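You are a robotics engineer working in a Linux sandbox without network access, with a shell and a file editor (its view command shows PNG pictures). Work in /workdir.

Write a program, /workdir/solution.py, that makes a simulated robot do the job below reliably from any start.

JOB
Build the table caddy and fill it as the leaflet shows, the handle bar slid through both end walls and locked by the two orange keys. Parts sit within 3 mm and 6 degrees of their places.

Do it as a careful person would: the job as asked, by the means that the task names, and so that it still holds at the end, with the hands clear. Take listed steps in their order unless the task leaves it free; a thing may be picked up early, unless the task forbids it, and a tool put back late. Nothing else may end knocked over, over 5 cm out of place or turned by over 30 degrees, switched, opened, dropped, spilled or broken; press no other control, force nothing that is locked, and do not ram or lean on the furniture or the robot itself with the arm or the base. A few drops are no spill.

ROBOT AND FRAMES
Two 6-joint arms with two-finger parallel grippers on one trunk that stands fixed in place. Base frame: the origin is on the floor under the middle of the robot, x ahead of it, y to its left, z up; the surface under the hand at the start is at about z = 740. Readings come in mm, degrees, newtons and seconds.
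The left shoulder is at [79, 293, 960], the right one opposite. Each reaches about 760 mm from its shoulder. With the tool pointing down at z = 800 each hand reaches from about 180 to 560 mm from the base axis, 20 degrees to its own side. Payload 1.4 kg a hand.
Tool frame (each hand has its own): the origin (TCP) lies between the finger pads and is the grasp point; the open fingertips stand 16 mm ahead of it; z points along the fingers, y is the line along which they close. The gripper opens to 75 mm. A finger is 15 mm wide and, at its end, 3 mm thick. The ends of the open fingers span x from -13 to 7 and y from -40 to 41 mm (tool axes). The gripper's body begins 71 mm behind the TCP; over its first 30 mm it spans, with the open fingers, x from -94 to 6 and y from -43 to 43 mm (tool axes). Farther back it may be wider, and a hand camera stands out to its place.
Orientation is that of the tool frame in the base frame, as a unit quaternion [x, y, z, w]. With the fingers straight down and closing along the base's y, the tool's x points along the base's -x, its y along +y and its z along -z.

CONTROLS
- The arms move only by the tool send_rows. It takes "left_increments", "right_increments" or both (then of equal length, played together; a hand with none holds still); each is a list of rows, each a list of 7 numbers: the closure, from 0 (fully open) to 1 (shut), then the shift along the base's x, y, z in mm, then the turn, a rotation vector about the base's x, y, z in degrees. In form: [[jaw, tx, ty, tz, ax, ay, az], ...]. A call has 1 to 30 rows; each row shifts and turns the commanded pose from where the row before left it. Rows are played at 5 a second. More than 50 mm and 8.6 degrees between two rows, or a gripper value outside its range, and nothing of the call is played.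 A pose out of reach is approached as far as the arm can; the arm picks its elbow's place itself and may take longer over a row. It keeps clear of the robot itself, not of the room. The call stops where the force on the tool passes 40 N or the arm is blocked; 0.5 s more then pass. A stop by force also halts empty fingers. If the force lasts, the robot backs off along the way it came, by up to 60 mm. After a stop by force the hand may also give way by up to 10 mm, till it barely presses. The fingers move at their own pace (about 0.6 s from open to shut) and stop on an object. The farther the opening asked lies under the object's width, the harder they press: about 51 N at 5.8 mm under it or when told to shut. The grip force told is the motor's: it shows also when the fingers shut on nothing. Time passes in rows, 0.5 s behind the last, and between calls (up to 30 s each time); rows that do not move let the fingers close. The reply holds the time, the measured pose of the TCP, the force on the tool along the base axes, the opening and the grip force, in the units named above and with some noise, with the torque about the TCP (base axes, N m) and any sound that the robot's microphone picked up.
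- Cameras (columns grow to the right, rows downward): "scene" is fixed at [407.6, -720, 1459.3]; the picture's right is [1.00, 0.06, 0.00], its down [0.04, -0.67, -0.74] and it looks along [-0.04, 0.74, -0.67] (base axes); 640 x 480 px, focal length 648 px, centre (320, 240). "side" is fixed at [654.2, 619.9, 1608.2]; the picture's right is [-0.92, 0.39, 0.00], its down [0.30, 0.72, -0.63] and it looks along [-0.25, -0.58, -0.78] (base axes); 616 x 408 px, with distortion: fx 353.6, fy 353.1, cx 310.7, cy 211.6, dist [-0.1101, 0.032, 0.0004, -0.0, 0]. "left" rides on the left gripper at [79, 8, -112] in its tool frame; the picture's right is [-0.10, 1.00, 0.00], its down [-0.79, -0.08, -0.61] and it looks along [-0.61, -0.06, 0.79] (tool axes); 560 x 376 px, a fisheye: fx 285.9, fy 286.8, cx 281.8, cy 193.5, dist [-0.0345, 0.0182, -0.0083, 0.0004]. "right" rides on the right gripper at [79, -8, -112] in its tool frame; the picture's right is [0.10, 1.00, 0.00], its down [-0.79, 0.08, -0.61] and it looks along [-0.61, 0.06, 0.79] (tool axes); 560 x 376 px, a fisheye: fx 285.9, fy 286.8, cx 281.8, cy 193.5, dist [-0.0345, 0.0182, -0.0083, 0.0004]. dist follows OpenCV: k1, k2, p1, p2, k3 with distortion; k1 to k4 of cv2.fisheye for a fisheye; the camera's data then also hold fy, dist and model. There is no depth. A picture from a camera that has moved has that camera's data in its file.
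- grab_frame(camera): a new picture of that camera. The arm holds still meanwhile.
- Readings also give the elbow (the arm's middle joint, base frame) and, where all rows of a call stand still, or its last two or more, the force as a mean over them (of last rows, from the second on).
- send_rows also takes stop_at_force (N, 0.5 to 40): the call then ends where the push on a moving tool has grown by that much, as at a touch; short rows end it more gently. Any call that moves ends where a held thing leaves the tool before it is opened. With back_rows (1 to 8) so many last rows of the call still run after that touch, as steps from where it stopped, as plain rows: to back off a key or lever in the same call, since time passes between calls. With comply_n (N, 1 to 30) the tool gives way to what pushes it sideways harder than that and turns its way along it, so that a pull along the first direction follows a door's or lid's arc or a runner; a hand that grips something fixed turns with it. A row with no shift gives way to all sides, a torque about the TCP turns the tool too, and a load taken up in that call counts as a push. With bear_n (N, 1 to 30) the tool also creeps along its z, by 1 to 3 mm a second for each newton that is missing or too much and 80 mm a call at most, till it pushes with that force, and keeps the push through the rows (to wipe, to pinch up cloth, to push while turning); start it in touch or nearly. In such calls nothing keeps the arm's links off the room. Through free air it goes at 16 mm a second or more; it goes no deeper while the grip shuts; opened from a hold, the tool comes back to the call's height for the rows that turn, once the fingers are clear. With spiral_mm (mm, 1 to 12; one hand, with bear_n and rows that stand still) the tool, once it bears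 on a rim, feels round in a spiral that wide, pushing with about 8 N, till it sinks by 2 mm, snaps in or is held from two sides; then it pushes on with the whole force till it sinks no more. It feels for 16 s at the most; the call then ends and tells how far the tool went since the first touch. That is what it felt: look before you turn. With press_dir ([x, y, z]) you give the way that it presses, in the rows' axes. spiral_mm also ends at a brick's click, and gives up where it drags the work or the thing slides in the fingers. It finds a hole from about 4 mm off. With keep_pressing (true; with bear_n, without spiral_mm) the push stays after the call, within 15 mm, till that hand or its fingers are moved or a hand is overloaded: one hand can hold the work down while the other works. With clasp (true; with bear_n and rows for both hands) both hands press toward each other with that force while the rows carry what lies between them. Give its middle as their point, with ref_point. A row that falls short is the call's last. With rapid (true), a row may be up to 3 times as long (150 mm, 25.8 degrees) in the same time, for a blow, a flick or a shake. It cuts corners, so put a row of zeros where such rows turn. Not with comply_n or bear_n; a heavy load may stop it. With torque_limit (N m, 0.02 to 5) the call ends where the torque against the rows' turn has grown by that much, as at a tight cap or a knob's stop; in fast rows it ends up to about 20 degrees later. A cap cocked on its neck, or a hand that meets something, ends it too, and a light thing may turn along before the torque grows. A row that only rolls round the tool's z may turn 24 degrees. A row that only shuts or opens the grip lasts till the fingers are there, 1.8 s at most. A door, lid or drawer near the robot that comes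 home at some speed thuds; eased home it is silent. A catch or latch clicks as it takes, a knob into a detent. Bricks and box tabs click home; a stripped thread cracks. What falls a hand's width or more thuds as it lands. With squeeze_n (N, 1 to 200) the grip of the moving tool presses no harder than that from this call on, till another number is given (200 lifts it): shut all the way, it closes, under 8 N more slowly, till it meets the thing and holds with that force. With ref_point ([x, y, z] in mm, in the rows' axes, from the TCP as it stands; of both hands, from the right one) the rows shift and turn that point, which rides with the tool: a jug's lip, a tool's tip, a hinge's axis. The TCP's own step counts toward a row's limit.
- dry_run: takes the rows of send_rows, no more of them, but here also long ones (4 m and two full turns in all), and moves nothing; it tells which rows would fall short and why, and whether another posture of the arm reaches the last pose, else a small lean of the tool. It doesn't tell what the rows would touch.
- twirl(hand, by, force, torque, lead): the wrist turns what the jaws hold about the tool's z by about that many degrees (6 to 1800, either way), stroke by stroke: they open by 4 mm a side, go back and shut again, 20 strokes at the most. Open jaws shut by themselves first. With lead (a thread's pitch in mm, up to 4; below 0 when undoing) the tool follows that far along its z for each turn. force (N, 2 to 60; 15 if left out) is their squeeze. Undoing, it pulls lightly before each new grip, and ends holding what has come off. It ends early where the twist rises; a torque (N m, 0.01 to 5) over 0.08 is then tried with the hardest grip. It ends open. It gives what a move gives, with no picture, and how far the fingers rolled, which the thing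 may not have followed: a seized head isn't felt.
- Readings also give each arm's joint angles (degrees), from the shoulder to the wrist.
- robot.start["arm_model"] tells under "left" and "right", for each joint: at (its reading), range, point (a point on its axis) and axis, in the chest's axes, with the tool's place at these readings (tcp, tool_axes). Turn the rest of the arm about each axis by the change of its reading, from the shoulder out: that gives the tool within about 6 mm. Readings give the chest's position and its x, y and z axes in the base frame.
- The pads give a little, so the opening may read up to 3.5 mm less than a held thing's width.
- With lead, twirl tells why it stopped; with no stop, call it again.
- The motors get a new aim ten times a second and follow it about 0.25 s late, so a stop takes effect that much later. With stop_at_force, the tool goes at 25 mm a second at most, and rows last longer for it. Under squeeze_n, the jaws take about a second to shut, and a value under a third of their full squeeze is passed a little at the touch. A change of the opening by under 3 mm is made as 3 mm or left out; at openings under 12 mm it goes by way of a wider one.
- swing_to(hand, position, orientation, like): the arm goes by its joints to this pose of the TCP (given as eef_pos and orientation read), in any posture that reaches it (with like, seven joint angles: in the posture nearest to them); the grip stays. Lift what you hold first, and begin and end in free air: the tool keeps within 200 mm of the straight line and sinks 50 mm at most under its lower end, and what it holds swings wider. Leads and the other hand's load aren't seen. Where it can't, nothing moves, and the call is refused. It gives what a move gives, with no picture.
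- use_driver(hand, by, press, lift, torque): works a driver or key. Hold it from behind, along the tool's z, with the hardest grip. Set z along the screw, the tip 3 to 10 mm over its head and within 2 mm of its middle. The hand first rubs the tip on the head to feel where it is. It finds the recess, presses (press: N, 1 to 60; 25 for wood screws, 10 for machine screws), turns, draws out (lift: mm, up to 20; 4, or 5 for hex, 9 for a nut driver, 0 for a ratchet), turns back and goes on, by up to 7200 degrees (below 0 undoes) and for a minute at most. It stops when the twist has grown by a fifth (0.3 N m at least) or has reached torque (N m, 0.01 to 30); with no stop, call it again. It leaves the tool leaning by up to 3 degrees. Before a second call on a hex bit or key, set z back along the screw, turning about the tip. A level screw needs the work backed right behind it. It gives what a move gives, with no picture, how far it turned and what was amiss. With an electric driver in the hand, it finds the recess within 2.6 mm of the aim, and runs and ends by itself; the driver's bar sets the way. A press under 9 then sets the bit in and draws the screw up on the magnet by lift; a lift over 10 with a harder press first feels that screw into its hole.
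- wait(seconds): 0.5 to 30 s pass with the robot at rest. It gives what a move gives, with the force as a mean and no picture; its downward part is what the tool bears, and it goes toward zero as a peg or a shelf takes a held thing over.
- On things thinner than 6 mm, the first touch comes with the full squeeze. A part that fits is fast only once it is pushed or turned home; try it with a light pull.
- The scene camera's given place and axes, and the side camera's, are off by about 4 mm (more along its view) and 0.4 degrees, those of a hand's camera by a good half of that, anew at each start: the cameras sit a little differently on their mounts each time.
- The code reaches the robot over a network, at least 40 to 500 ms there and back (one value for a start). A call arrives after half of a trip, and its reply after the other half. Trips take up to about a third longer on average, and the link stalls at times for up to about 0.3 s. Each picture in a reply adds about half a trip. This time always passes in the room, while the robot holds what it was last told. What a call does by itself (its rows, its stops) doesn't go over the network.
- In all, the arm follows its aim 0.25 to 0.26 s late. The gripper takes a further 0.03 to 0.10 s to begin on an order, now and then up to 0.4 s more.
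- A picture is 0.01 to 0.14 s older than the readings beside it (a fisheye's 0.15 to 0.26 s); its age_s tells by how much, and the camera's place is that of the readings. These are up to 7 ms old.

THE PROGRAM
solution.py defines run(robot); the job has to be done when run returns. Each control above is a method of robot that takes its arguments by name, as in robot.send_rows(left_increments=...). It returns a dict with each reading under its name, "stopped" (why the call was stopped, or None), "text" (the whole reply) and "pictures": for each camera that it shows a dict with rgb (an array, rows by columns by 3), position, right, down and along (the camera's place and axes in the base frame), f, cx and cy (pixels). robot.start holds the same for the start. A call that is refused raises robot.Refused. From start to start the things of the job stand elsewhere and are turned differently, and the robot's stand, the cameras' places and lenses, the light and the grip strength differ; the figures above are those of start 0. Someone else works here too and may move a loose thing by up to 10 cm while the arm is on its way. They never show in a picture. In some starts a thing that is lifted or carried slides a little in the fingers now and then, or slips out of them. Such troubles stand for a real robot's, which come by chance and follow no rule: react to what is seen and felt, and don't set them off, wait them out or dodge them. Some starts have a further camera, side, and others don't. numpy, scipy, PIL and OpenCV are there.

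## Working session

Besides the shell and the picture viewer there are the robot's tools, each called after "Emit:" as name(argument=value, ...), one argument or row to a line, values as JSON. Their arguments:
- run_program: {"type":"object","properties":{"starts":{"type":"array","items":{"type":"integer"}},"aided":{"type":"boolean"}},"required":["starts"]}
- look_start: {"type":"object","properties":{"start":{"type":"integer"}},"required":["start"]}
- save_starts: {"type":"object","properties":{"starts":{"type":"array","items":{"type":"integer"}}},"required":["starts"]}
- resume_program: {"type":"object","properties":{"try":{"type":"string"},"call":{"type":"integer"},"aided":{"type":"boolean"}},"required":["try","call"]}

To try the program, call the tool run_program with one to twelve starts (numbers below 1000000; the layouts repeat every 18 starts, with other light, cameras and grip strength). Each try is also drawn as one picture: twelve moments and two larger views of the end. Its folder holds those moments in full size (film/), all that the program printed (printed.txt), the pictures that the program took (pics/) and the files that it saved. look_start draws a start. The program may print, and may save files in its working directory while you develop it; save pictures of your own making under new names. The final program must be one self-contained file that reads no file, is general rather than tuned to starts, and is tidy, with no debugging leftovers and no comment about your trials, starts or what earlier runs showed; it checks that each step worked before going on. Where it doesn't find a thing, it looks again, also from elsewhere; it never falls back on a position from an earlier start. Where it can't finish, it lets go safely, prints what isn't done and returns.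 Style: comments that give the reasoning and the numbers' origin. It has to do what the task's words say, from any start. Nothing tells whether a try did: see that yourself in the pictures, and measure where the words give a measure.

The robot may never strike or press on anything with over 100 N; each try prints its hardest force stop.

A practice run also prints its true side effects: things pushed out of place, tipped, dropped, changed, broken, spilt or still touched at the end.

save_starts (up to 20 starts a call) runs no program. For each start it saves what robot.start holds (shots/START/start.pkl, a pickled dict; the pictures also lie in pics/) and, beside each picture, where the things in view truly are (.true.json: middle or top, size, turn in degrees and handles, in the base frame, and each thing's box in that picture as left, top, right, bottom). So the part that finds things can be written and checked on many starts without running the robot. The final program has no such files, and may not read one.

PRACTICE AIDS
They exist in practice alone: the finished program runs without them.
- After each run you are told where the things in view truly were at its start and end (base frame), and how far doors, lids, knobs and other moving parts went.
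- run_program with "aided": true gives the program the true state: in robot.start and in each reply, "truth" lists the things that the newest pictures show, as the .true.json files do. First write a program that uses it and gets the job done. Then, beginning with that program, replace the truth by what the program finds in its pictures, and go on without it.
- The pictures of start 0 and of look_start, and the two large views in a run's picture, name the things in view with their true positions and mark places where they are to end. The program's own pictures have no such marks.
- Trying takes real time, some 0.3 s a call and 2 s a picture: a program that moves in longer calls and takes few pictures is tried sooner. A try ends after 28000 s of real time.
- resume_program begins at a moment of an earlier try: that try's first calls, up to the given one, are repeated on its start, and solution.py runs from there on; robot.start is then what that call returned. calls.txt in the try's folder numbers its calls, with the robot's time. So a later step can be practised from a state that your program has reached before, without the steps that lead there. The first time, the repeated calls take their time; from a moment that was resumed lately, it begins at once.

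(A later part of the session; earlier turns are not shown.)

```bash
cd /workdir; ls; ls dev; wc -l dev/*.py; ls runs | tail -20
```

```text
dev
pics
runs
shots
solution.py
start0
tmp
__pycache__
basic.py
cam.py
harness.py
kin.py
s00_math.py
s10_shapes.py
s20_view.py
s25_find.py
s30_chain.py
s40_belief.py
s50_hand.py
s60_plan.py
s70_shop.py
s75_scout.py
s80_hold.py
s82_site.py
s85_build.py
tools.py
    39 dev/basic.py
    31 dev/cam.py
    82 dev/harness.py
    41 dev/kin.py
    92 dev/s00_math.py
   254 dev/s10_shapes.py
   219 dev/s20_view.py
    97 dev/s25_find.py
    91 dev/s30_chain.py
   224 dev/s40_belief.py
   145 dev/s50_hand.py
   191 dev/s60_plan.py
   171 dev/s70_shop.py
   139 dev/s75_scout.py
   166 dev/s80_hold.py
   205 dev/s82_site.py
   194 dev/s85_build.py
    31 dev/tools.py
  2412 total
011_start4
012_start4
013_start4
014_start4
015_start4
015_start5
016_start4
017_start4
018_start4
019_start16
019_start4
020_start4
021_start4
022_start4
023_start4
024_start0
024_start1
025_start1
026_start3
026_start5
```

```bash
cd /workdir; grep -v "look \|CHECKP\|guess\|site " runs/026_start3/log.txt | cut -c1-190 | head -150
```

```text
[20 28s]    slots [84.27 96.  ]
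[20 28s] TRUE caddy base [480 111 746] y-34.0 t0;
[20 28s] move base left [-26.  -68.7   9.5] [-1.  0.  0.] [376.5  92. ] -45.0 22
[20 28s] base left [-26.  -68.7   9.5] [ 0.  0. -1.]
[28 57s] pinch (array([-0.23,  0.09,  1.62]), array([ 0.17,  0.16, -0.09]))
[29 59s]    shut 15.0
[30 64s]    dragged 15.1
[35 71s] TRUE caddy base [380  95 746] y-46.0 t0;
[35 71s] side wall left [ 1.38  1.22 30.83] [-0.14 -0.12 -0.98]
[44 88s]    slots [20.5 19.2]
[49 95s]    shut 5.4
[61 120s] gate 8.5 [ 0.15 -0.91 12.49 -0.09 -0.05  0.09] [ 1.3  -0.99  6.72 -0.13 -0.23 -0.13] F [-0.9, 2.3, 13.6]
[65 124s]    seen [ 1.04 -0.52  8.64  0.1  -0.07 -0.14]
[73 133s] gate 8.5 [-0.88 -0.07 12.85  0.09  0.21 -0.01] [ 0.68 -1.18  7.35 -0.27 -0.26  0.15] F [-0.2, 0.8, 13.4]
[77 136s]    seen [-0.03 -0.83  8.38 -0.14 -0.19  0.2 ]
[85 146s] gate 8.5 [-0.5   0.12 12.62  0.09 -0.1   0.09] [-0.65 -1.58  7.44 -0.36  0.13  0.01] F [0.3, 1.3, 16.0]
[89 149s]    seen [-0.77 -1.4   8.41 -0.23 -0.19  0.05]
[97 159s] gate 8.5 [ 0.18  0.01 12.43 -0.05  0.11  0.01] [ 0.55 -0.69  7.05 -0.1  -0.28 -0.24] F [-0.3, 2.9, 14.1]
[101 162s]    seen [ 0.   -0.3   8.34  0.06 -0.23 -0.19]
[110 172s] gate 8.5 [ 0.93  0.46 12.89  0.12  0.   -0.11] [ 1.67 -2.29  7.26 -0.45 -0.41  0.06] F [-3.6, 0.6, 18.7]
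[114 175s]    seen [ 1.89 -1.85  8.54 -0.38 -0.04 -0.16]
[123 186s] gate 8.5 [-0.19  0.83 12.77 -0.02  0.05  0.01] [ 1.12 -0.75  7.42 -0.02 -0.12 -0.3 ] F [-0.4, 2.3, 14.9]
[127 189s]    seen [ 0.47 -0.49  8.42  0.13 -0.06 -0.1 ]
[134 198s] gate 8.5 [-0.39 -0.49 11.68 -0.09 -0.12 -0.05] [ 0.52 -1.34  7.3  -0.02 -0.27  0.07] F [0.3, 1.5, 12.6]
[138 200s]    seen [-0.1  -1.25  8.31  0.09 -0.27  0.11]
[146 210s] gate 8.5 [-0.17 -1.07 12.95  0.05 -0.11 -0.06] [ 1.06 -3.02  7.17 -0.33 -0.11 -0.16] F [-1.8, 1.3, 15.5]
[150 213s]    seen [ 1.09 -2.48  8.39 -0.11 -0.14 -0.24]
[157 221s] gate 8.5 [-0.1   0.88 12.72  0.06  0.03 -0.14] [ 0.85  0.25  7.33 -0.09 -0.07 -0.02] F [1.3, 1.2, 16.9]
[161 224s]    seen [ 0.84  0.87  8.34  0.11 -0.15 -0.07]
[169 234s] gate 8.5 [-0.41 -0.92 12.54  0.18 -0.04  0.08] [ 0.63 -1.01  7.46  0.2  -0.14 -0.2 ] F [-0.3, 1.6, 16.2]
[173 236s]    seen [ 0.38 -0.39  8.41  0.05 -0.28 -0.17]
[180 245s] gate 8.5 [ 0.16  0.5  11.84  0.06 -0.13 -0.14] [ 0.59 -1.27  7.17 -0.12 -0.11 -0.03] F [0.0, 2.4, 15.6]
[184 248s]    seen [ 0.55 -0.63  8.41  0.06 -0.18 -0.09]
[192 257s] gate 8.5 [-0.02  0.88 12.55 -0.2  -0.12  0.01] [ 0.82 -0.64  7.55 -0.03 -0.01 -0.01] F [1.6, 2.6, 12.9]
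[196 260s]    seen [ 0.7  -0.35  8.22  0.12 -0.18  0.03]
[196 260s] TROUBLE the side wall doesn't go in
[207 275s] gate 8.5 [-0.06 -0.7  12.72  0.07  0.02  0.27] [ 0.76 -0.15  7.69 -0.21 -0.31  0.04] F [-1.6, 1.5, 13.7]
[211 278s]    seen [ 0.46  0.14  8.4  -0.13 -0.12  0.04]
[218 286s] gate 8.5 [-0.08 -0.31 12.34 -0.33 -0.06 -0.15] [ 0.65 -0.53  7.33  0.03 -0.22 -0.01] F [-0.6, 1.5, 15.2]
[222 289s]    seen [ 0.63 -0.3   8.29  0.11 -0.18 -0.14]
[230 298s] gate 8.5 [-1.19  0.25 11.9  -0.05  0.   -0.27] [-0.53 -0.57  7.39  0.   -0.14  0.02] F [-1.9, 1.6, 14.4]
[234 301s]    seen [-0.92 -0.29  8.32  0.16 -0.26  0.08]
[242 310s] gate 8.5 [ 0.09 -0.98 12.12 -0.02 -0.04  0.22] [ 0.88 -0.38  7.51 -0.06 -0.1  -0.56] F [2.6, 1.9, 15.5]
[246 313s]    seen [ 0.2   0.12  8.2   0.11 -0.34 -0.56]
[253 322s] gate 8.5 [ 0.11 -1.05 12.33 -0.14  0.1   0.03] [ 1.34 -0.31  7.5   0.05 -0.22 -0.32] F [1.6, 0.8, 14.9]
[257 324s]    seen [ 0.67  0.16  8.43  0.21 -0.06 -0.21]
[265 334s] gate 8.5 [-0.24 -0.02 13.16  0.21 -0.    0.13] [ 0.7  -0.76  7.48  0.03 -0.13 -0.03] F [-0.8, 2.0, 12.8]
[269 337s]    seen [ 0.8  -0.36  8.41  0.18 -0.05 -0.09]
[276 345s] gate 8.5 [-0.05 -0.56 12.77  0.05  0.01  0.11] [ 1.27 -1.07  7.26 -0.32 -0.2  -0.07] F [-0.4, 2.8, 13.7]
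[280 348s]    seen [ 1.03 -0.81  8.27 -0.2  -0.13 -0.07]
[286 355s] gate 8.5 [ 0.66  0.25 12.05 -0.06 -0.11 -0.07] [ 0.25 -0.03  7.4  -0.04 -0.15  0.06] F [-0.8, 0.8, 13.8]
[290 358s]    seen [ 0.55  0.64  8.21  0.11 -0.08 -0.04]
[298 368s] gate 8.5 [ 0.46 -0.13 12.2   0.14 -0.04  0.2 ] [ 0.91 -2.77  7.36 -0.41 -0.08 -0.41] F [0.2, 2.0, 14.0]
[302 371s]    seen [ 0.75 -2.21  8.22 -0.28 -0.21 -0.43]
[311 381s] gate 8.5 [ 1.08  0.09 12.96  0.12 -0.03  0.1 ] [ 1.98 -1.46  7.37 -0.15 -0.2  -0.29] F [-0.2, 0.8, 13.9]
[315 384s]    seen [ 1.64 -1.15  8.26 -0.   -0.08 -0.33]
[323 393s] gate 8.5 [-0.08 -0.71 12.47 -0.04  0.21 -0.18] [ 0.7  -1.76  7.44 -0.14 -0.26  0.04] F [-1.9, 1.6, 15.8]
[327 396s]    seen [ 0.03 -1.75  8.31 -0.07 -0.08 -0.  ]
[336 407s] gate 8.5 [-0.05 -1.14 12.   -0.07 -0.1   0.12] [ 0.25 -0.92  7.28 -0.1  -0.19  0.11] F [-1.8, 1.7, 14.0]
[340 410s]    seen [-0.21 -0.63  8.21  0.04 -0.25  0.2 ]
[340 410s] TROUBLE the side wall doesn't go in
[349 422s] gate 8.5 [-0.17 -0.11 12.28 -0.13  0.07  0.17] [ 0.38 -0.7   7.25 -0.02 -0.15 -0.3 ] F [-1.9, 2.0, 17.2]
[353 426s]    seen [-0.02 -0.22  8.34  0.12 -0.08 -0.29]
[362 436s] gate 8.5 [-0.52  0.9  12.75  0.07  0.05 -0.03] [ 0.48 -0.78  7.51 -0.14 -0.04  0.04] F [0.5, 2.5, 13.4]
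[366 439s]    seen [ 0.65 -0.31  8.35  0.01 -0.11  0.02]
[375 450s] gate 8.5 [ 0.06 -0.9  12.14 -0.03 -0.07  0.04] [ 0.34 -0.82  7.19 -0.19 -0.16 -0.15] F [-1.7, 1.6, 14.6]
[379 453s]    seen [ 0.44 -0.36  8.21 -0.04 -0.16 -0.2 ]
[385 460s] gate 8.5 [ 0.58 -0.12 11.76 -0.08 -0.19 -0.1 ] [ 1.34  0.    7.33 -0.05 -0.16 -0.  ] F [0.9, 1.2, 14.7]
[389 463s]    seen [ 0.67  0.72  8.16  0.12 -0.24  0.03]
[398 473s] gate 8.5 [ 0.72 -0.79 12.04  0.02 -0.19  0.02] [ 0.84 -1.04  7.32 -0.12 -0.23  0.2 ] F [-1.8, 1.9, 15.1]
[402 476s]    seen [ 1.   -1.    8.3  -0.09 -0.09  0.03]
[410 486s] gate 8.5 [-0.24  0.55 12.34  0.08 -0.09 -0.03] [-0.49 -0.39  7.37 -0.18 -0.11  0.13] F [-3.9, 1.4, 15.1]
[414 489s]    seen [-0.5  -0.32  8.32 -0.15 -0.25  0.14]
[422 498s] gate 8.5 [ 0.96 -1.09 12.29  0.02 -0.22 -0.15] [ 0.54 -1.24  7.27 -0.21 -0.12  0.01] F [-0.2, 1.9, 13.1]
[426 501s]    seen [ 0.58 -0.58  8.32 -0.06 -0.13 -0.07]
[433 509s] gate 8.5 [-0.45  0.39 12.79 -0.18  0.26 -0.2 ] [ 0.5  -0.21  7.2  -0.07 -0.07 -0.01] F [-0.2, 1.9, 13.9]
[437 512s]    seen [-0.23 -0.11  8.37 -0.01 -0.09 -0.02]
[445 522s] gate 8.5 [ 0.21 -0.8  13.14 -0.04 -0.06  0.11] [ 0.67 -1.65  7.23 -0.18 -0.05 -0.05] F [-2.4, 0.7, 16.1]
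[449 525s]    seen [ 1.08 -0.81  8.28 -0.03 -0.11 -0.25]
[457 534s] gate 8.5 [-1.26 -0.91 12.38 -0.09 -0.17  0.12] [-0.52 -2.42  7.27 -0.37 -0.09  0.18] F [-1.9, 1.7, 14.7]
[461 538s]    seen [-0.1  -1.74  8.21 -0.25 -0.28  0.04]
[469 547s] gate 8.5 [ 0.45  0.1  12.46 -0.   -0.05 -0.13] [ 0.97 -1.34  7.23 -0.43 -0.28 -0.07] F [-2.4, 1.7, 16.7]
[473 550s]    seen [ 1.17 -1.08  8.26 -0.36 -0.2  -0.11]
[482 560s] gate 8.5 [-0.37 -0.14 12.17 -0.02  0.02  0.04] [ 0.81 -0.83  7.37 -0.17 -0.27  0.1 ] F [0.2, 0.5, 16.3]
[486 563s]    seen [ 0.24 -0.56  8.3  -0.03 -0.11  0.09]
[486 563s] TROUBLE the side wall doesn't go in
[497 578s] gate 8.5 [ 0.44  0.19 11.79  0.02  0.08 -0.16] [ 0.89 -0.29  7.51  0.18 -0.04 -0.09] F [-0.6, 2.4, 13.2]
[501 581s]    seen [ 0.67 -0.06  8.31  0.26 -0.13 -0.08]
[507 588s] gate 8.5 [ 0.52 -0.5  11.84 -0.19  0.02 -0.06] [-0.34 -0.86  7.48 -0.09 -0.21  0.29] F [-1.9, 0.9, 14.0]
[511 591s]    seen [-0.18 -0.32  8.34  0.04 -0.13  0.18]
[517 598s] gate 8.5 [-0.15 -0.32 12.17  0.06 -0.07  0.17] [ 1.   -1.1   7.41 -0.23 -0.04  0.07] F [-1.1, 2.5, 15.0]
[521 601s]    seen [ 0.41 -0.7   8.17 -0.07 -0.24  0.15]
[529 611s] gate 8.5 [-0.42 -0.29 12.41 -0.1   0.17 -0.02] [-0.11 -2.22  7.3  -0.19 -0.25 -0.16] F [-1.4, 1.8, 13.9]
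[533 614s]    seen [ 0.55 -1.53  8.31 -0.05 -0.12 -0.34]
[540 622s] gate 8.5 [-0.24  0.44 12.45  0.11 -0.04  0.04] [ 0.59 -0.51  7.19 -0.21 -0.14  0.06] F [0.9, 2.1, 12.9]
[544 625s]    seen [ 0.14 -0.13  8.26 -0.05 -0.09  0.04]
[552 634s] gate 8.5 [ 0.68 -1.04 12.2  -0.1  -0.06  0.02] [ 1.22 -1.06  7.36 -0.2  -0.17 -0.24] F [0.4, 0.3, 17.9]
[556 638s]    seen [ 1.29 -0.47  8.29 -0.01 -0.08 -0.27]
[563 646s] gate 8.5 [ 0.22 -2.12 12.28 -0.15 -0.03 -0.12] [ 0.98 -2.09  7.51 -0.28 -0.15 -0.03] F [-0.3, 0.7, 12.4]
[567 649s]    seen [ 0.51 -1.89  8.21 -0.17 -0.22  0.05]
[574 658s] gate 8.5 [-0.39 -0.51 12.36 -0.06  0.04  0.01] [-0.3  -1.25  7.46 -0.34 -0.19  0.17] F [-1.7, 0.5, 16.5]
[578 660s]    seen [-0.23 -0.83  8.26 -0.25 -0.28  0.08]
[586 670s] gate 8.5 [-0.33 -0.71 12.72  0.08 -0.17  0.11] [ 0.45 -1.2   7.04  0.09 -0.13 -0.22] F [-1.7, 0.7, 16.2]
[590 673s]    seen [ 0.39 -0.69  8.27  0.2  -0.25 -0.18]
[597 681s] gate 8.5 [-0.39  0.43 12.49 -0.05  0.01  0.17] [ 0.99 -0.81  7.26 -0.06 -0.15  0.08] F [-1.4, 1.0, 15.5]
[601 684s]    seen [ 0.63 -0.56  8.34  0.02 -0.27  0.08]
[608 693s] gate 8.5 [-0.68 -0.25 12.65 -0.1   0.06  0.07] [ 0.67 -1.66  7.41 -0.36 -0.12 -0.35] F [-0.3, 0.2, 17.3]
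[612 696s]    seen [ 0.39 -1.32  8.34 -0.22 -0.12 -0.41]
[618 703s] gate 8.5 [ 0.36 -0.57 11.73 -0.09 -0.21  0.1 ] [ 0.74 -1.29  7.51 -0.19 -0.16  0.03] F [0.4, 1.5, 14.6]
[622 706s]    seen [ 0.53 -0.77  8.29 -0.02 -0.09  0.1 ]
[622 706s] TROUBLE the side wall doesn't go in
[634 721s] gate 8.5 [-0.26 -0.35 12.42 -0.13  0.2  -0.14] [ 1.15 -1.86  7.6  -0.17 -0.13  0.04] F [-0.2, 2.2, 15.4]
[638 724s]    seen [ 0.05 -1.74  8.32 -0.09 -0.21  0.03]
[645 733s] gate 8.5 [ 0.88  0.43 12.37 -0.07 -0.08  0.04] [ 1.04 -1.49  7.18 -0.06 -0.16 -0.33] F [-0.7, 0.9, 18.4]
[649 736s]    seen [ 1.28 -0.91  8.21  0.1  -0.28 -0.35]
[658 746s] gate 8.5 [-0.42 -0.83 12.49 -0.06  0.09  0.04] [ 0.84 -1.12  7.48 -0.03 -0.14 -0.04] F [-0.1, 1.5, 17.4]
[662 749s]    seen [ 0.33 -0.82  8.18  0.08 -0.29  0.02]
[669 757s] gate 8.5 [ 0.37 -1.   11.84 -0.22  0.09  0.16] [ 0.92 -2.36  7.51 -0.01 -0.22 -0.15] F [-0.4, 0.6, 16.5]
[673 760s]    seen [ 0.65 -1.7   8.31  0.16 -0.2  -0.08]
[681 770s] gate 8.5 [ 0.41  0.2  12.16 -0.14 -0.05  0.05] [ 1.56 -0.71  7.41 -0.08 -0.15  0.04] F [1.1, -0.5, 14.9]
[685 773s]    seen [ 1.23 -0.4   8.19  0.06 -0.28  0.02]
[691 780s] gate 8.5 [ 0.12 -0.2  12.6  -0.1   0.05  0.01] [ 1.07 -1.97  7.18 -0.44 -0.2  -0.01] F [-2.6, 1.5, 16.2]
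[695 783s]    seen [ 0.54 -1.65  8.23 -0.34 -0.24  0.09]
[702 791s] gate 8.5 [ 0.99 -1.64 11.95 -0.09 -0.18 -0.01] [ 1.17 -1.99  7.52 -0.1  -0.15 -0.03] F [0.5, 0.0, 18.9]
[706 794s]    seen [ 0.66 -1.54  8.24  0.06 -0.24  0.04]
[716 805s] gate 8.5 [ 0.62  1.16 12.53 -0.14 -0.02 -0.1 ] [ 0.63 -0.76  7.34 -0.12 -0.18  0.21] F [-0.4, 0.7, 16.2]
[720 808s]    seen [ 0.6  -0.29  8.2  -0.03 -0.24  0.09]
[729 819s] gate 8.5 [ 0.23 -1.28 11.9  -0.15  0.23 -0.07] [ 0.57 -0.48  7.27 -0.18 -0.22 -0.41] F [-2.8, 2.4, 16.8]
[733 822s]    seen [-0.01 -0.33  8.28 -0.11 -0.21 -0.38]
[742 832s] gate 8.5 [-0.79  1.14 12.45  0.01 -0.13  0.13] [ 0.04 -0.78  7.24 -0.21 -0.2   0.12] F [1.0, 0.4, 15.2]
[746 835s]    seen [-0.88 -0.69  8.29 -0.12 -0.15  0.19]
[753 844s] gate 8.5 [-0.47 -0.73 12.05 -0.29 -0.13  0.09] [ 1.01 -0.73  7.16 -0.13 -0.05  0.04] F [1.2, 1.5, 16.6]
[757 846s]    seen [ 0.62 -0.38  8.23 -0.05 -0.23  0.01]
[764 855s] gate 8.5 [ 0.48 -0.95 12.33 -0.2   0.08  0.  ] [ 0.45 -0.64  7.43 -0.17 -0.21 -0.36] F [-2.0, 0.9, 16.6]
[768 858s]    seen [ 0.27 -0.2   8.22 -0.07 -0.23 -0.36]
[768 858s] TROUBLE the side wall doesn't go in
[768 858s] Traceback (most recent call last):
  File "/workdir/dev/harness.py", line 68, in run
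    try: body(Proxy(robot))
         ~~~~^^^^^^^^^^^^^^
  File "solution.py", line 5, in run
    Builder(robot).build()
    ~~~~~~~~~~~~~~~~~~~~^^
  File "/workdir/dev/s85_build.py", line 191, in build
    self.persist(self.fit, part, local)
    ~~~~~~~~~~~~^^^^^^^^^^^^^^^^^^^^^^^
  File "/workdir/dev/s85_build.py", line 176, in persist
    return step(*arguments)
  File "/workdir/dev/s85_build.py", line 170, in fit
    self.fit_sheet(part, Seat(self.base, local))
```

```bash
cd /workdir; cat dev/s00_math.py dev/s10_shapes.py
```

```text
import numpy as np
import cv2
from scipy.spatial import ConvexHull
from scipy.spatial.transform import Rotation

# ---------------------------------------------------------------- poses (4 x 4, mm; angles in degrees)

X, Y, Z = np.eye(3)
DOWN = np.diag([-1.0, 1.0, -1.0])   # the tool's axes with the fingers straight down


def turn(vector):
    """Rotation matrix of a rotation vector in radians."""
    angle = np.sqrt(vector[0] ** 2 + vector[1] ** 2 + vector[2] ** 2)
    if angle < 1e-12:
        return np.eye(3)
    x, y, z = vector[0] / angle, vector[1] / angle, vector[2] / angle
    k = np.array([[0, -z, y], [z, 0, -x], [-y, x, 0]])
    return np.eye(3) + np.sin(angle) * k + (1 - np.cos(angle)) * (k @ k)


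def rot(axis, degrees):
    return turn(np.radians(degrees) * np.asarray(axis, float))


def rotvec(r):
    """Rotation vector (radians) of a rotation matrix."""
    v = np.array([r[2, 1] - r[1, 2], r[0, 2] - r[2, 0], r[1, 0] - r[0, 1]]) / 2
    sine, cosine = np.sqrt(v @ v), (r[0, 0] + r[1, 1] + r[2, 2] - 1) / 2
    if cosine < -0.99:
        return Rotation.from_matrix(r).as_rotvec()
    return v if sine < 1e-9 else v * np.arctan2(sine, cosine) / sine


def pose(place=(0, 0, 0), r=None):
    t = np.eye(4)
    t[:3, 3] = place
    if r is not None:
        t[:3, :3] = r
    return t


def level(x, y, z, yaw=0.0):
    return pose((x, y, z), rot(Z, yaw))


def inv(t):
    return pose(-t[:3, :3].T @ t[:3, 3], t[:3, :3].T)


def put(t, points):
    return np.asarray(points, float) @ t[:3, :3].T + t[:3, 3]


def shifted(t, by):
    return pose(t[:3, 3] + by, t[:3, :3])


def yaw_of(t):
    return np.degrees(np.arctan2(t[1, 0], t[0, 0]))


def wrap(degrees, period=360.0):
    return (degrees + period / 2) % period - period / 2


def unit(v):
    return v / (np.linalg.norm(v, axis=-1, keepdims=True) + 1e-12)


def gap(a, b):
    """Shift (mm) and rotation vector (degrees) that lead from pose a to pose b."""
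    return b[:3, 3] - a[:3, 3], np.degrees(rotvec(b[:3, :3] @ a[:3, :3].T))


def blend(a, b, share):
    shift, spin = gap(a, b)
    return pose(a[:3, 3] + share * shift, turn(np.radians(share * spin)) @ a[:3, :3])


def nudge(six):
    """The pose that shifts by six[:3] (mm) and turns by six[3:] (degrees)."""
    return pose(six[:3], turn(np.radians(six[3:])))


def twists(t):
    """Columns: how space moves (shift at the origin, turn) for each of nudge's six numbers at pose t."""
    r, g = t[:3, :3], np.zeros((6, 6))
    g[:3, :3] = r
    g[3:, 3:] = np.radians(r)
    g[:3, 3:] = np.cross(t[:3, 3], g[3:, 3:].T).T
    return g
from s00_math import *

# ---------------------------------------------------------------- the parts' shapes

# Paints. CUT: the dark laser-cut edges; HIDDEN: the robot itself.
NOTHING, GREEN, WOOD, ORANGE, GREY, CUT, RED, YELLOW, BLACK, WHITE, HIDDEN = range(11)


class Shape:
    """What all shapes share: their convex hull, to keep clear of. Axes: the frame they are drawn in."""
    axes, marks = np.eye(4), None

    def wrap_up(self, corners):
        self.corners = np.array(corners, float)
        self.box = np.array([self.corners.min(0), self.corners.max(0)])
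        self.faces = np.unique(ConvexHull(self.corners).equations.round(6), axis=0)
        self.slants = self.faces[np.abs(self.faces[:, :3]).max(1) < 0.999]

    def distance(self, points):
        """A close lower bound on each point's distance from the hull; negative inside."""
        beyond = np.maximum(self.box[0] - points, points - self.box[1])
        far = np.linalg.norm(np.maximum(beyond, 0), axis=1) + np.minimum(beyond.max(1), 0)
        return np.maximum(far, (points @ self.slants[:, :3].T + self.slants[:, 3]).max(1, initial=-np.inf))

    def crossings(self, eye, rays):
        """Which rays pass through the box, and where they enter and leave it along each axis."""
        ends = (self.box[:, None] - eye) / np.where(np.abs(rays) < 1e-9, 1e-9, rays)
        enter, leave = ends.min(0), ends.max(0)
        near = np.flatnonzero((enter.max(1) < leave.min(1)) & (leave.min(1) > 0))
        return near, enter[near], leave[near]


class Plate(Shape):
    """An outline with holes, cut from a sheet that spans low..high along its normal."""

    def __init__(self, loops, low, high, paint, upright=False, bare_below=-1e9, step=3.0):
        self.low, self.high, self.paint, self.bare_below = low, high, paint, bare_below
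        self.axes = pose(r=np.c_[X, Z, -Y] if upright else np.eye(3))
        self.loops = []
        for i, loop in enumerate(loops):   # material lies to the left of each side
            loop = np.array(loop, float)
            area = np.sum(loop[:, 0] * np.roll(loop[:, 1], -1) - loop[:, 1] * np.roll(loop[:, 0], -1))
            self.loops.append(loop if (area > 0) == (i == 0) else loop[::-1])
        self.start = np.vstack(self.loops)
        self.side = np.vstack([np.roll(loop, -1, 0) - loop for loop in self.loops])
        self.wrap_up([(*corner, height) for corner in self.loops[0] for height in (low, high)])
        self.mask = np.zeros(np.int32((self.box[1, 1::-1] - self.box[0, 1::-1]) * 8 + 2), np.uint8)
        cv2.fillPoly(self.mask, [np.int32(np.round((loop - self.box[0, :2]) * 128)) for loop in self.loops], 1, shift=4)
        self.marks = self._edge_marks(step)

    def _edge_marks(self, step):
        """Points along all edges: place, direction, the two faces' normals, the first face's paint."""
        marks = []
        for index, (start, side) in enumerate(zip(self.start, self.side)):
            length = np.linalg.norm(side)
            if length < 4:
                continue
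            count = max(2, int(length / step))
            along = np.r_[side / length, 0]
            for share in (1 + (length - 2) * (np.arange(count) + 0.5) / count) / length:
                a, b = start + share * side
                paint = WOOD if b < self.bare_below else self.paint
                for height, sign in ((self.low, -1), (self.high, 1)):
                    marks.append([a, b, height, *along, 0, 0, sign, along[1], -along[0], 0, paint, index])
        outward = unit(np.c_[self.side[:, 1], -self.side[:, 0]])[:len(self.loops[0])]
        for corner, after, before in zip(self.loops[0], outward, np.roll(outward, 1, 0)):
            if before[0] * after[1] - before[1] * after[0] > 0.05:
                for share in (0.35, 0.65):
                    height = self.low + share * (self.high - self.low)
                    marks.append([*corner, height, 0, 0, 1, *before, 0, *after, 0, CUT, -1])
        return np.array(marks)

    def cast(self, eye, rays):
        """Distance and paint at which each ray (in the plate's axes) meets the plate."""
        far, paint = np.full(len(rays), np.inf), np.zeros(len(rays), int)
        near, enter, leave = self.crossings(eye, rays)
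        if len(near) == 0:
            return far, paint
        d, enter, leave = rays[near, :2], enter[:, 2], leave[:, 2]
        spot = eye[:2] + enter[:, None] * d
        cell = np.int32(np.clip(np.round((spot - self.box[0, :2]) * 8), -1, np.array(self.mask.shape[::-1]) - 1))
        on_face = (self.mask[cell[:, 1], cell[:, 0]] > 0) & (cell.min(1) >= 0) & (enter > 0)
        far[near[on_face]] = enter[on_face]
        paint[near[on_face]] = np.where(spot[on_face, 1] < self.bare_below, WOOD, self.paint)
        near, d, enter, leave = near[~on_face], d[~on_face], enter[~on_face], leave[~on_face]
        offset = self.start - eye[:2]
        det = np.outer(d[:, 0], self.side[:, 1]) - np.outer(d[:, 1], self.side[:, 0])
        det[det == 0] = 1e-12
        t = (offset[:, 0] * self.side[:, 1] - offset[:, 1] * self.side[:, 0]) / det
        share = (np.outer(d[:, 1], offset[:, 0]) - np.outer(d[:, 0], offset[:, 1])) / det
        hit = (share >= 0) & (share <= 1) & (t > np.maximum(enter, 0)[:, None]) & (t < leave[:, None])
        far[near] = np.where(hit, t, np.inf).min(1, initial=np.inf)
        paint[near] = np.where(np.isfinite(far[near]), CUT, NOTHING)
        return far, paint


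class Lump(Shape):
    """A convex solid."""

    def __init__(self, corners, paint=HIDDEN):
        self.paint = paint
        self.wrap_up(corners)

    def cast(self, eye, rays):
        far = np.full(len(rays), np.inf)
        near = self.crossings(eye, rays)[0]
        slope = rays[near] @ self.faces[:, :3].T
        t = -(self.faces[:, :3] @ eye + self.faces[:, 3]) / np.where(slope == 0, 1e-12, slope)
        enter, leave = np.where(slope < 0, t, -np.inf).max(1), np.where(slope < 0, np.inf, t).min(1)
        far[near] = np.where((enter < leave) & (enter > 0), enter, np.inf)
        return far, np.where(np.isfinite(far), self.paint, NOTHING)

    def outline_marks(self, step=3.0):
        """Points along all edges, in Plate's form; they show where one of the edge's two faces is turned away."""
        hull, marks = ConvexHull(self.corners), []
        for i, others in enumerate(hull.neighbors):
            for j in others[others > i]:
                if hull.equations[i, :3] @ hull.equations[j, :3] < 0.9999:
                    a, b = self.corners[np.intersect1d(hull.simplices[i], hull.simplices[j])]
                    count = max(1, round(np.linalg.norm(b - a) / step))
                    marks += [[*(a + (b - a) * (k + 0.5) / count), *unit(b - a), *hull.equations[i, :3], *hull.equations[j, :3],
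                               self.paint, -1] for k in range(count)]
        return np.array(marks)


class Bottle(Shape):
    """A stack of convex round pieces, each given by (radius, height) pairs. The second is the cap."""

    def __init__(self, profiles, paint):
        self.profiles, self.paint = profiles, paint
        ring = np.radians(np.arange(0, 360, 15))
        self.pieces = [Lump([(r * np.cos(a), r * np.sin(a), z) for r, z in profile for a in ring], paint) for profile in profiles]
        self.marks = np.vstack([piece.outline_marks(4.0) for piece in self.pieces])
        self.wrap_up(np.vstack([piece.corners for piece in self.pieces]))

    def cast(self, eye, rays):
        far = np.min([piece.cast(eye, rays)[0] for piece in self.pieces], 0)
        return far, np.where(np.isfinite(far), self.paint, NOTHING)

    def distance(self, points):
        radius, height = np.hypot(points[:, 0], points[:, 1]), points[:, 2]
        beyond = np.array([[radius - max(r for r, _ in profile), np.maximum(profile[0][1] - height, height - profile[-1][1])]
                           for profile in self.profiles])
        return (np.linalg.norm(np.maximum(beyond, 0), axis=1) + np.minimum(beyond.max(1), 0)).min(0)


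class Balls(Shape):
    """An arm, as far as it hides things."""

    def __init__(self, centres, radii):
        self.centres, self.radii = centres, radii

    def cast(self, eye, rays):
        along = rays @ (self.centres - eye).T
        inside = self.radii ** 2 - np.sum((self.centres - eye) ** 2, 1) + along ** 2
        enter = along - np.sqrt(np.maximum(inside, 0))
        far = np.where((inside > 0) & (enter > 0), enter, np.inf).min(1)
        return far, np.where(np.isfinite(far), HIDDEN, NOTHING)


def oblong(x, y, width, height):
    return [(x + i * width / 2, y + j * height / 2) for i, j in ((-1, -1), (1, -1), (1, 1), (-1, 1))]


def rounded(width, height, radius):
    arcs = [(np.array(corner), np.radians(180 + 90 * i + np.array([0, 22.5, 45, 67.5, 90])))
            for i, corner in enumerate(oblong(0, 0, width - 2 * radius, height - 2 * radius))]
    return np.vstack([corner + radius * np.c_[np.cos(a), np.sin(a)] for corner, a in arcs])


def notches(mouth, root):
    """The three chamfered notches along an edge, from -x to +x."""
    half, lead = SLOT / 2, np.sign(root - mouth) * 2.5
    shape = [(-half - 1.5, mouth), (-half, mouth + lead), (-half, root), (half, root), (half, mouth + lead), (half + 1.5, mouth)]
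    return [(x + dx, z) for x in (-PITCH, 0, PITCH) for dx, z in shape]


def diamonds(x, z, spread, size):
    return [[(x + i * spread + k * size, z + j * spread + m * size) for k, m in ((1, 0), (0, 1), (-1, 0), (0, -1))]
            for i, j in ((1, 0), (0, 1), (-1, 0), (0, -1))]


def mirrored(half):
    return half + [(-x, z) for x, z in half[::-1]]


# Sizes in mm, measured from close pictures of the parts. Walls have x along them, z up and their
# origin in the middle of the edge that stands on the base.
PITCH, SLOT = 56.0, 6.4       # between the walls; width of a notch for the 6 mm sheet
BAR_Z, KEY_X = 125.3, 62.8    # the bar's slot over the base; the keys' holes from the bar's middle
TABS = [(x + dx, z) for x in (-28, 28) for dx, z in ((-10, 0), (-10, -7), (-9, -9), (9, -9), (10, -7), (10, 0))]
TABBED = [(-70, 0)] + TABS + [(70, 0), (70, 48)] + notches(48, 23.7)[::-1] + [(-70, 48)]
SIDE_WALL = Plate([TABBED] + diamonds(-28, 24, 7, 4.3) + diamonds(28, 24, 7, 4.3), -3, 3, GREEN, True, -0.01)
DIVIDER = Plate([TABBED], -3, 3, WOOD, True)
CROSS = Plate([[(-70, 0)] + notches(0, 24.3) + [(70, 0), (70, 48), (-70, 48)]], -3, 3, WOOD, True)
END_WALL = Plate([notches(0, 24.3) + mirrored([(70, 0), (70, 56), (20, 133), (12, 138)]), oblong(0, BAR_Z, 16.6, 6.6)]
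                 + diamonds(0, 82, 8.5, 5.3), -3, 3, GREEN, True)
BAR = Plate([mirrored([(86, -8), (89, -7), (89, 7), (86, 8)]), oblong(-KEY_X, 0, 6.6, 7.6), oblong(KEY_X, 0, 6.6, 7.6)],
            -3, 3, WOOD)
KEY = Plate([mirrored([(2.5, -17), (3.5, -15), (3.5, 0), (7, 0), (10, 12), (10, 26), (6, 30)])], -3, 3, ORANGE, True, -0.01, 2)
BASE = Plate([rounded(150, 150, 8)] + [oblong(x, y, 20.4, 6.3) for x in (-28, 28) for y in (-PITCH, 0, PITCH)], -12, 0, WOOD)
LEFT_RACK = Plate([rounded(160, 125, 6)], -18, 0, GREY, step=5)
RIGHT_RACK = Plate([rounded(170, 125, 6)], -18, 0, GREY, step=5)
KEY_BLOCK = Plate([rounded(50, 90, 6)], -24, 0, GREY)
CRADLE = Lump([(x, y, z) for x in (-54, 54) for y in (-19, 19) for z in (-18, -6)])   # under the bar
SHAKER = [[(19, 0), (21, 2.5), (21, 60), (16, 66)], [(17, 66), (17, 75.5), (12, 79.5), (5, 81)]]
SQUEEZER = [[(19, 0), (21, 2.5), (21, 68), (14, 76)], [(15, 76), (15, 84.5), (4, 86)], [(4, 86), (1.5, 102)]]

# The gripper in tool axes. Each finger is a wedge with a gusset toward -x; y counts from its pad.
FINGER = np.array([(8, -1, 17), (8, 4, 17), (-14, -1, 17), (-14, 4, 17), (8, 0, -71), (8, 25, -60), (8, 25, -71),
                   (-92, 0, -71), (-92, 0, -62), (-92, 9, -71)], float)
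FINGERS = [Lump(FINGER * (1, side, 1)) for side in (1, -1)]
PALM = Lump([(x, y, z) for x in (-94, 8) for y in (-44, 44) for z in (-64, -105)])
WRIST = Lump([(x, y, z) for x in (-78, -10) for y in (-34, 34) for z in (-105, -210)])
TIP = np.array([(5.5, 0, 15.5), (-5, 0, 15.5), (5.5, 3.1, 15.5), (-5, 3.1, 15.5), (-18.9, 0, 0), (-28, 0, -14), (7, 0, -14), (7, 7.1, -14)])


def fingertip(side):
    """The exact end of a finger. Its own camera sees it, which tells how that camera sits."""
    tip = Lump(TIP * (1, side, 1), BLACK)
    tip.marks = tip.outline_marks(1.5)
    tip.marks = tip.marks[tip.marks[:, 2] > -12]
    return tip


def hand_bodies(tool, opening):
    return [(PALM, tool), (WRIST, tool)] + [(finger, tool @ pose((0, side * opening / 2, 0))) for finger, side in zip(FINGERS, (1, -1))]


# The same as balls (x, y, z, radius), to plan moves with.
FINGER_BALLS = np.array([(3.5, 1.5, 13.5, 2), (-3.5, 1.5, 13.5, 2), (3.5, 2, 6, 3), (-3.5, 2, 6, 3), (-10, 2, 6, 2.5), (3, 3, -3, 4),
                         (-7, 3, -3, 4), (-17, 2, -3, 3), (2, 4, -15, 6), (-11, 3, -15, 5), (-25, 2, -15, 4), (0, 7, -30, 9),
                         (-17, 4, -30, 6), (-34, 2, -30, 5), (-2, 12, -50, 13), (-28, 4, -48, 8), (-52, 3, -48, 6), (-68, 4, -60, 8),
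                         (-86, 4, -65, 8)])
BODY_BALLS = np.array([(x, y, -84, 18) for x in (-82, -57, -32, -6) for y in (-32, 0, 32)]
                      + [(-44, 0, -120, 37), (88, 0, -120, 22), (55, 0, -126, 13), (20, 0, -132, 13)], float)


def hand_balls(opening):
    finger = FINGER_BALLS + (0, opening / 2, 0, 0)
    return np.vstack([finger, finger * (1, -1, 1, 1), BODY_BALLS])


def skin(shape, step=16.0):
    """Small balls all over a carried part."""
    if isinstance(shape, Bottle):
        return np.array([(x, y, z, 10) for x, y in oblong(0, 0, 16, 16) for z in (9, 28, 47, 64)])
    loop = shape.loops[0][ConvexHull(shape.loops[0]).vertices]
    rim = np.vstack([np.linspace(a, b, int(np.ceil(np.linalg.norm(b - a) / step)), endpoint=False)
                     for a, b in zip(loop, np.roll(loop, -1, 0))])
    rim = np.vstack([rim, (rim[::2] + rim.mean(0)) / 2])
    half = (shape.high - shape.low) / 2
    rim = rim - half * unit(rim - rim.mean(0))
    return np.c_[put(shape.axes, np.c_[rim, np.full(len(rim), shape.low + half)]), np.full(len(rim), half)]
```

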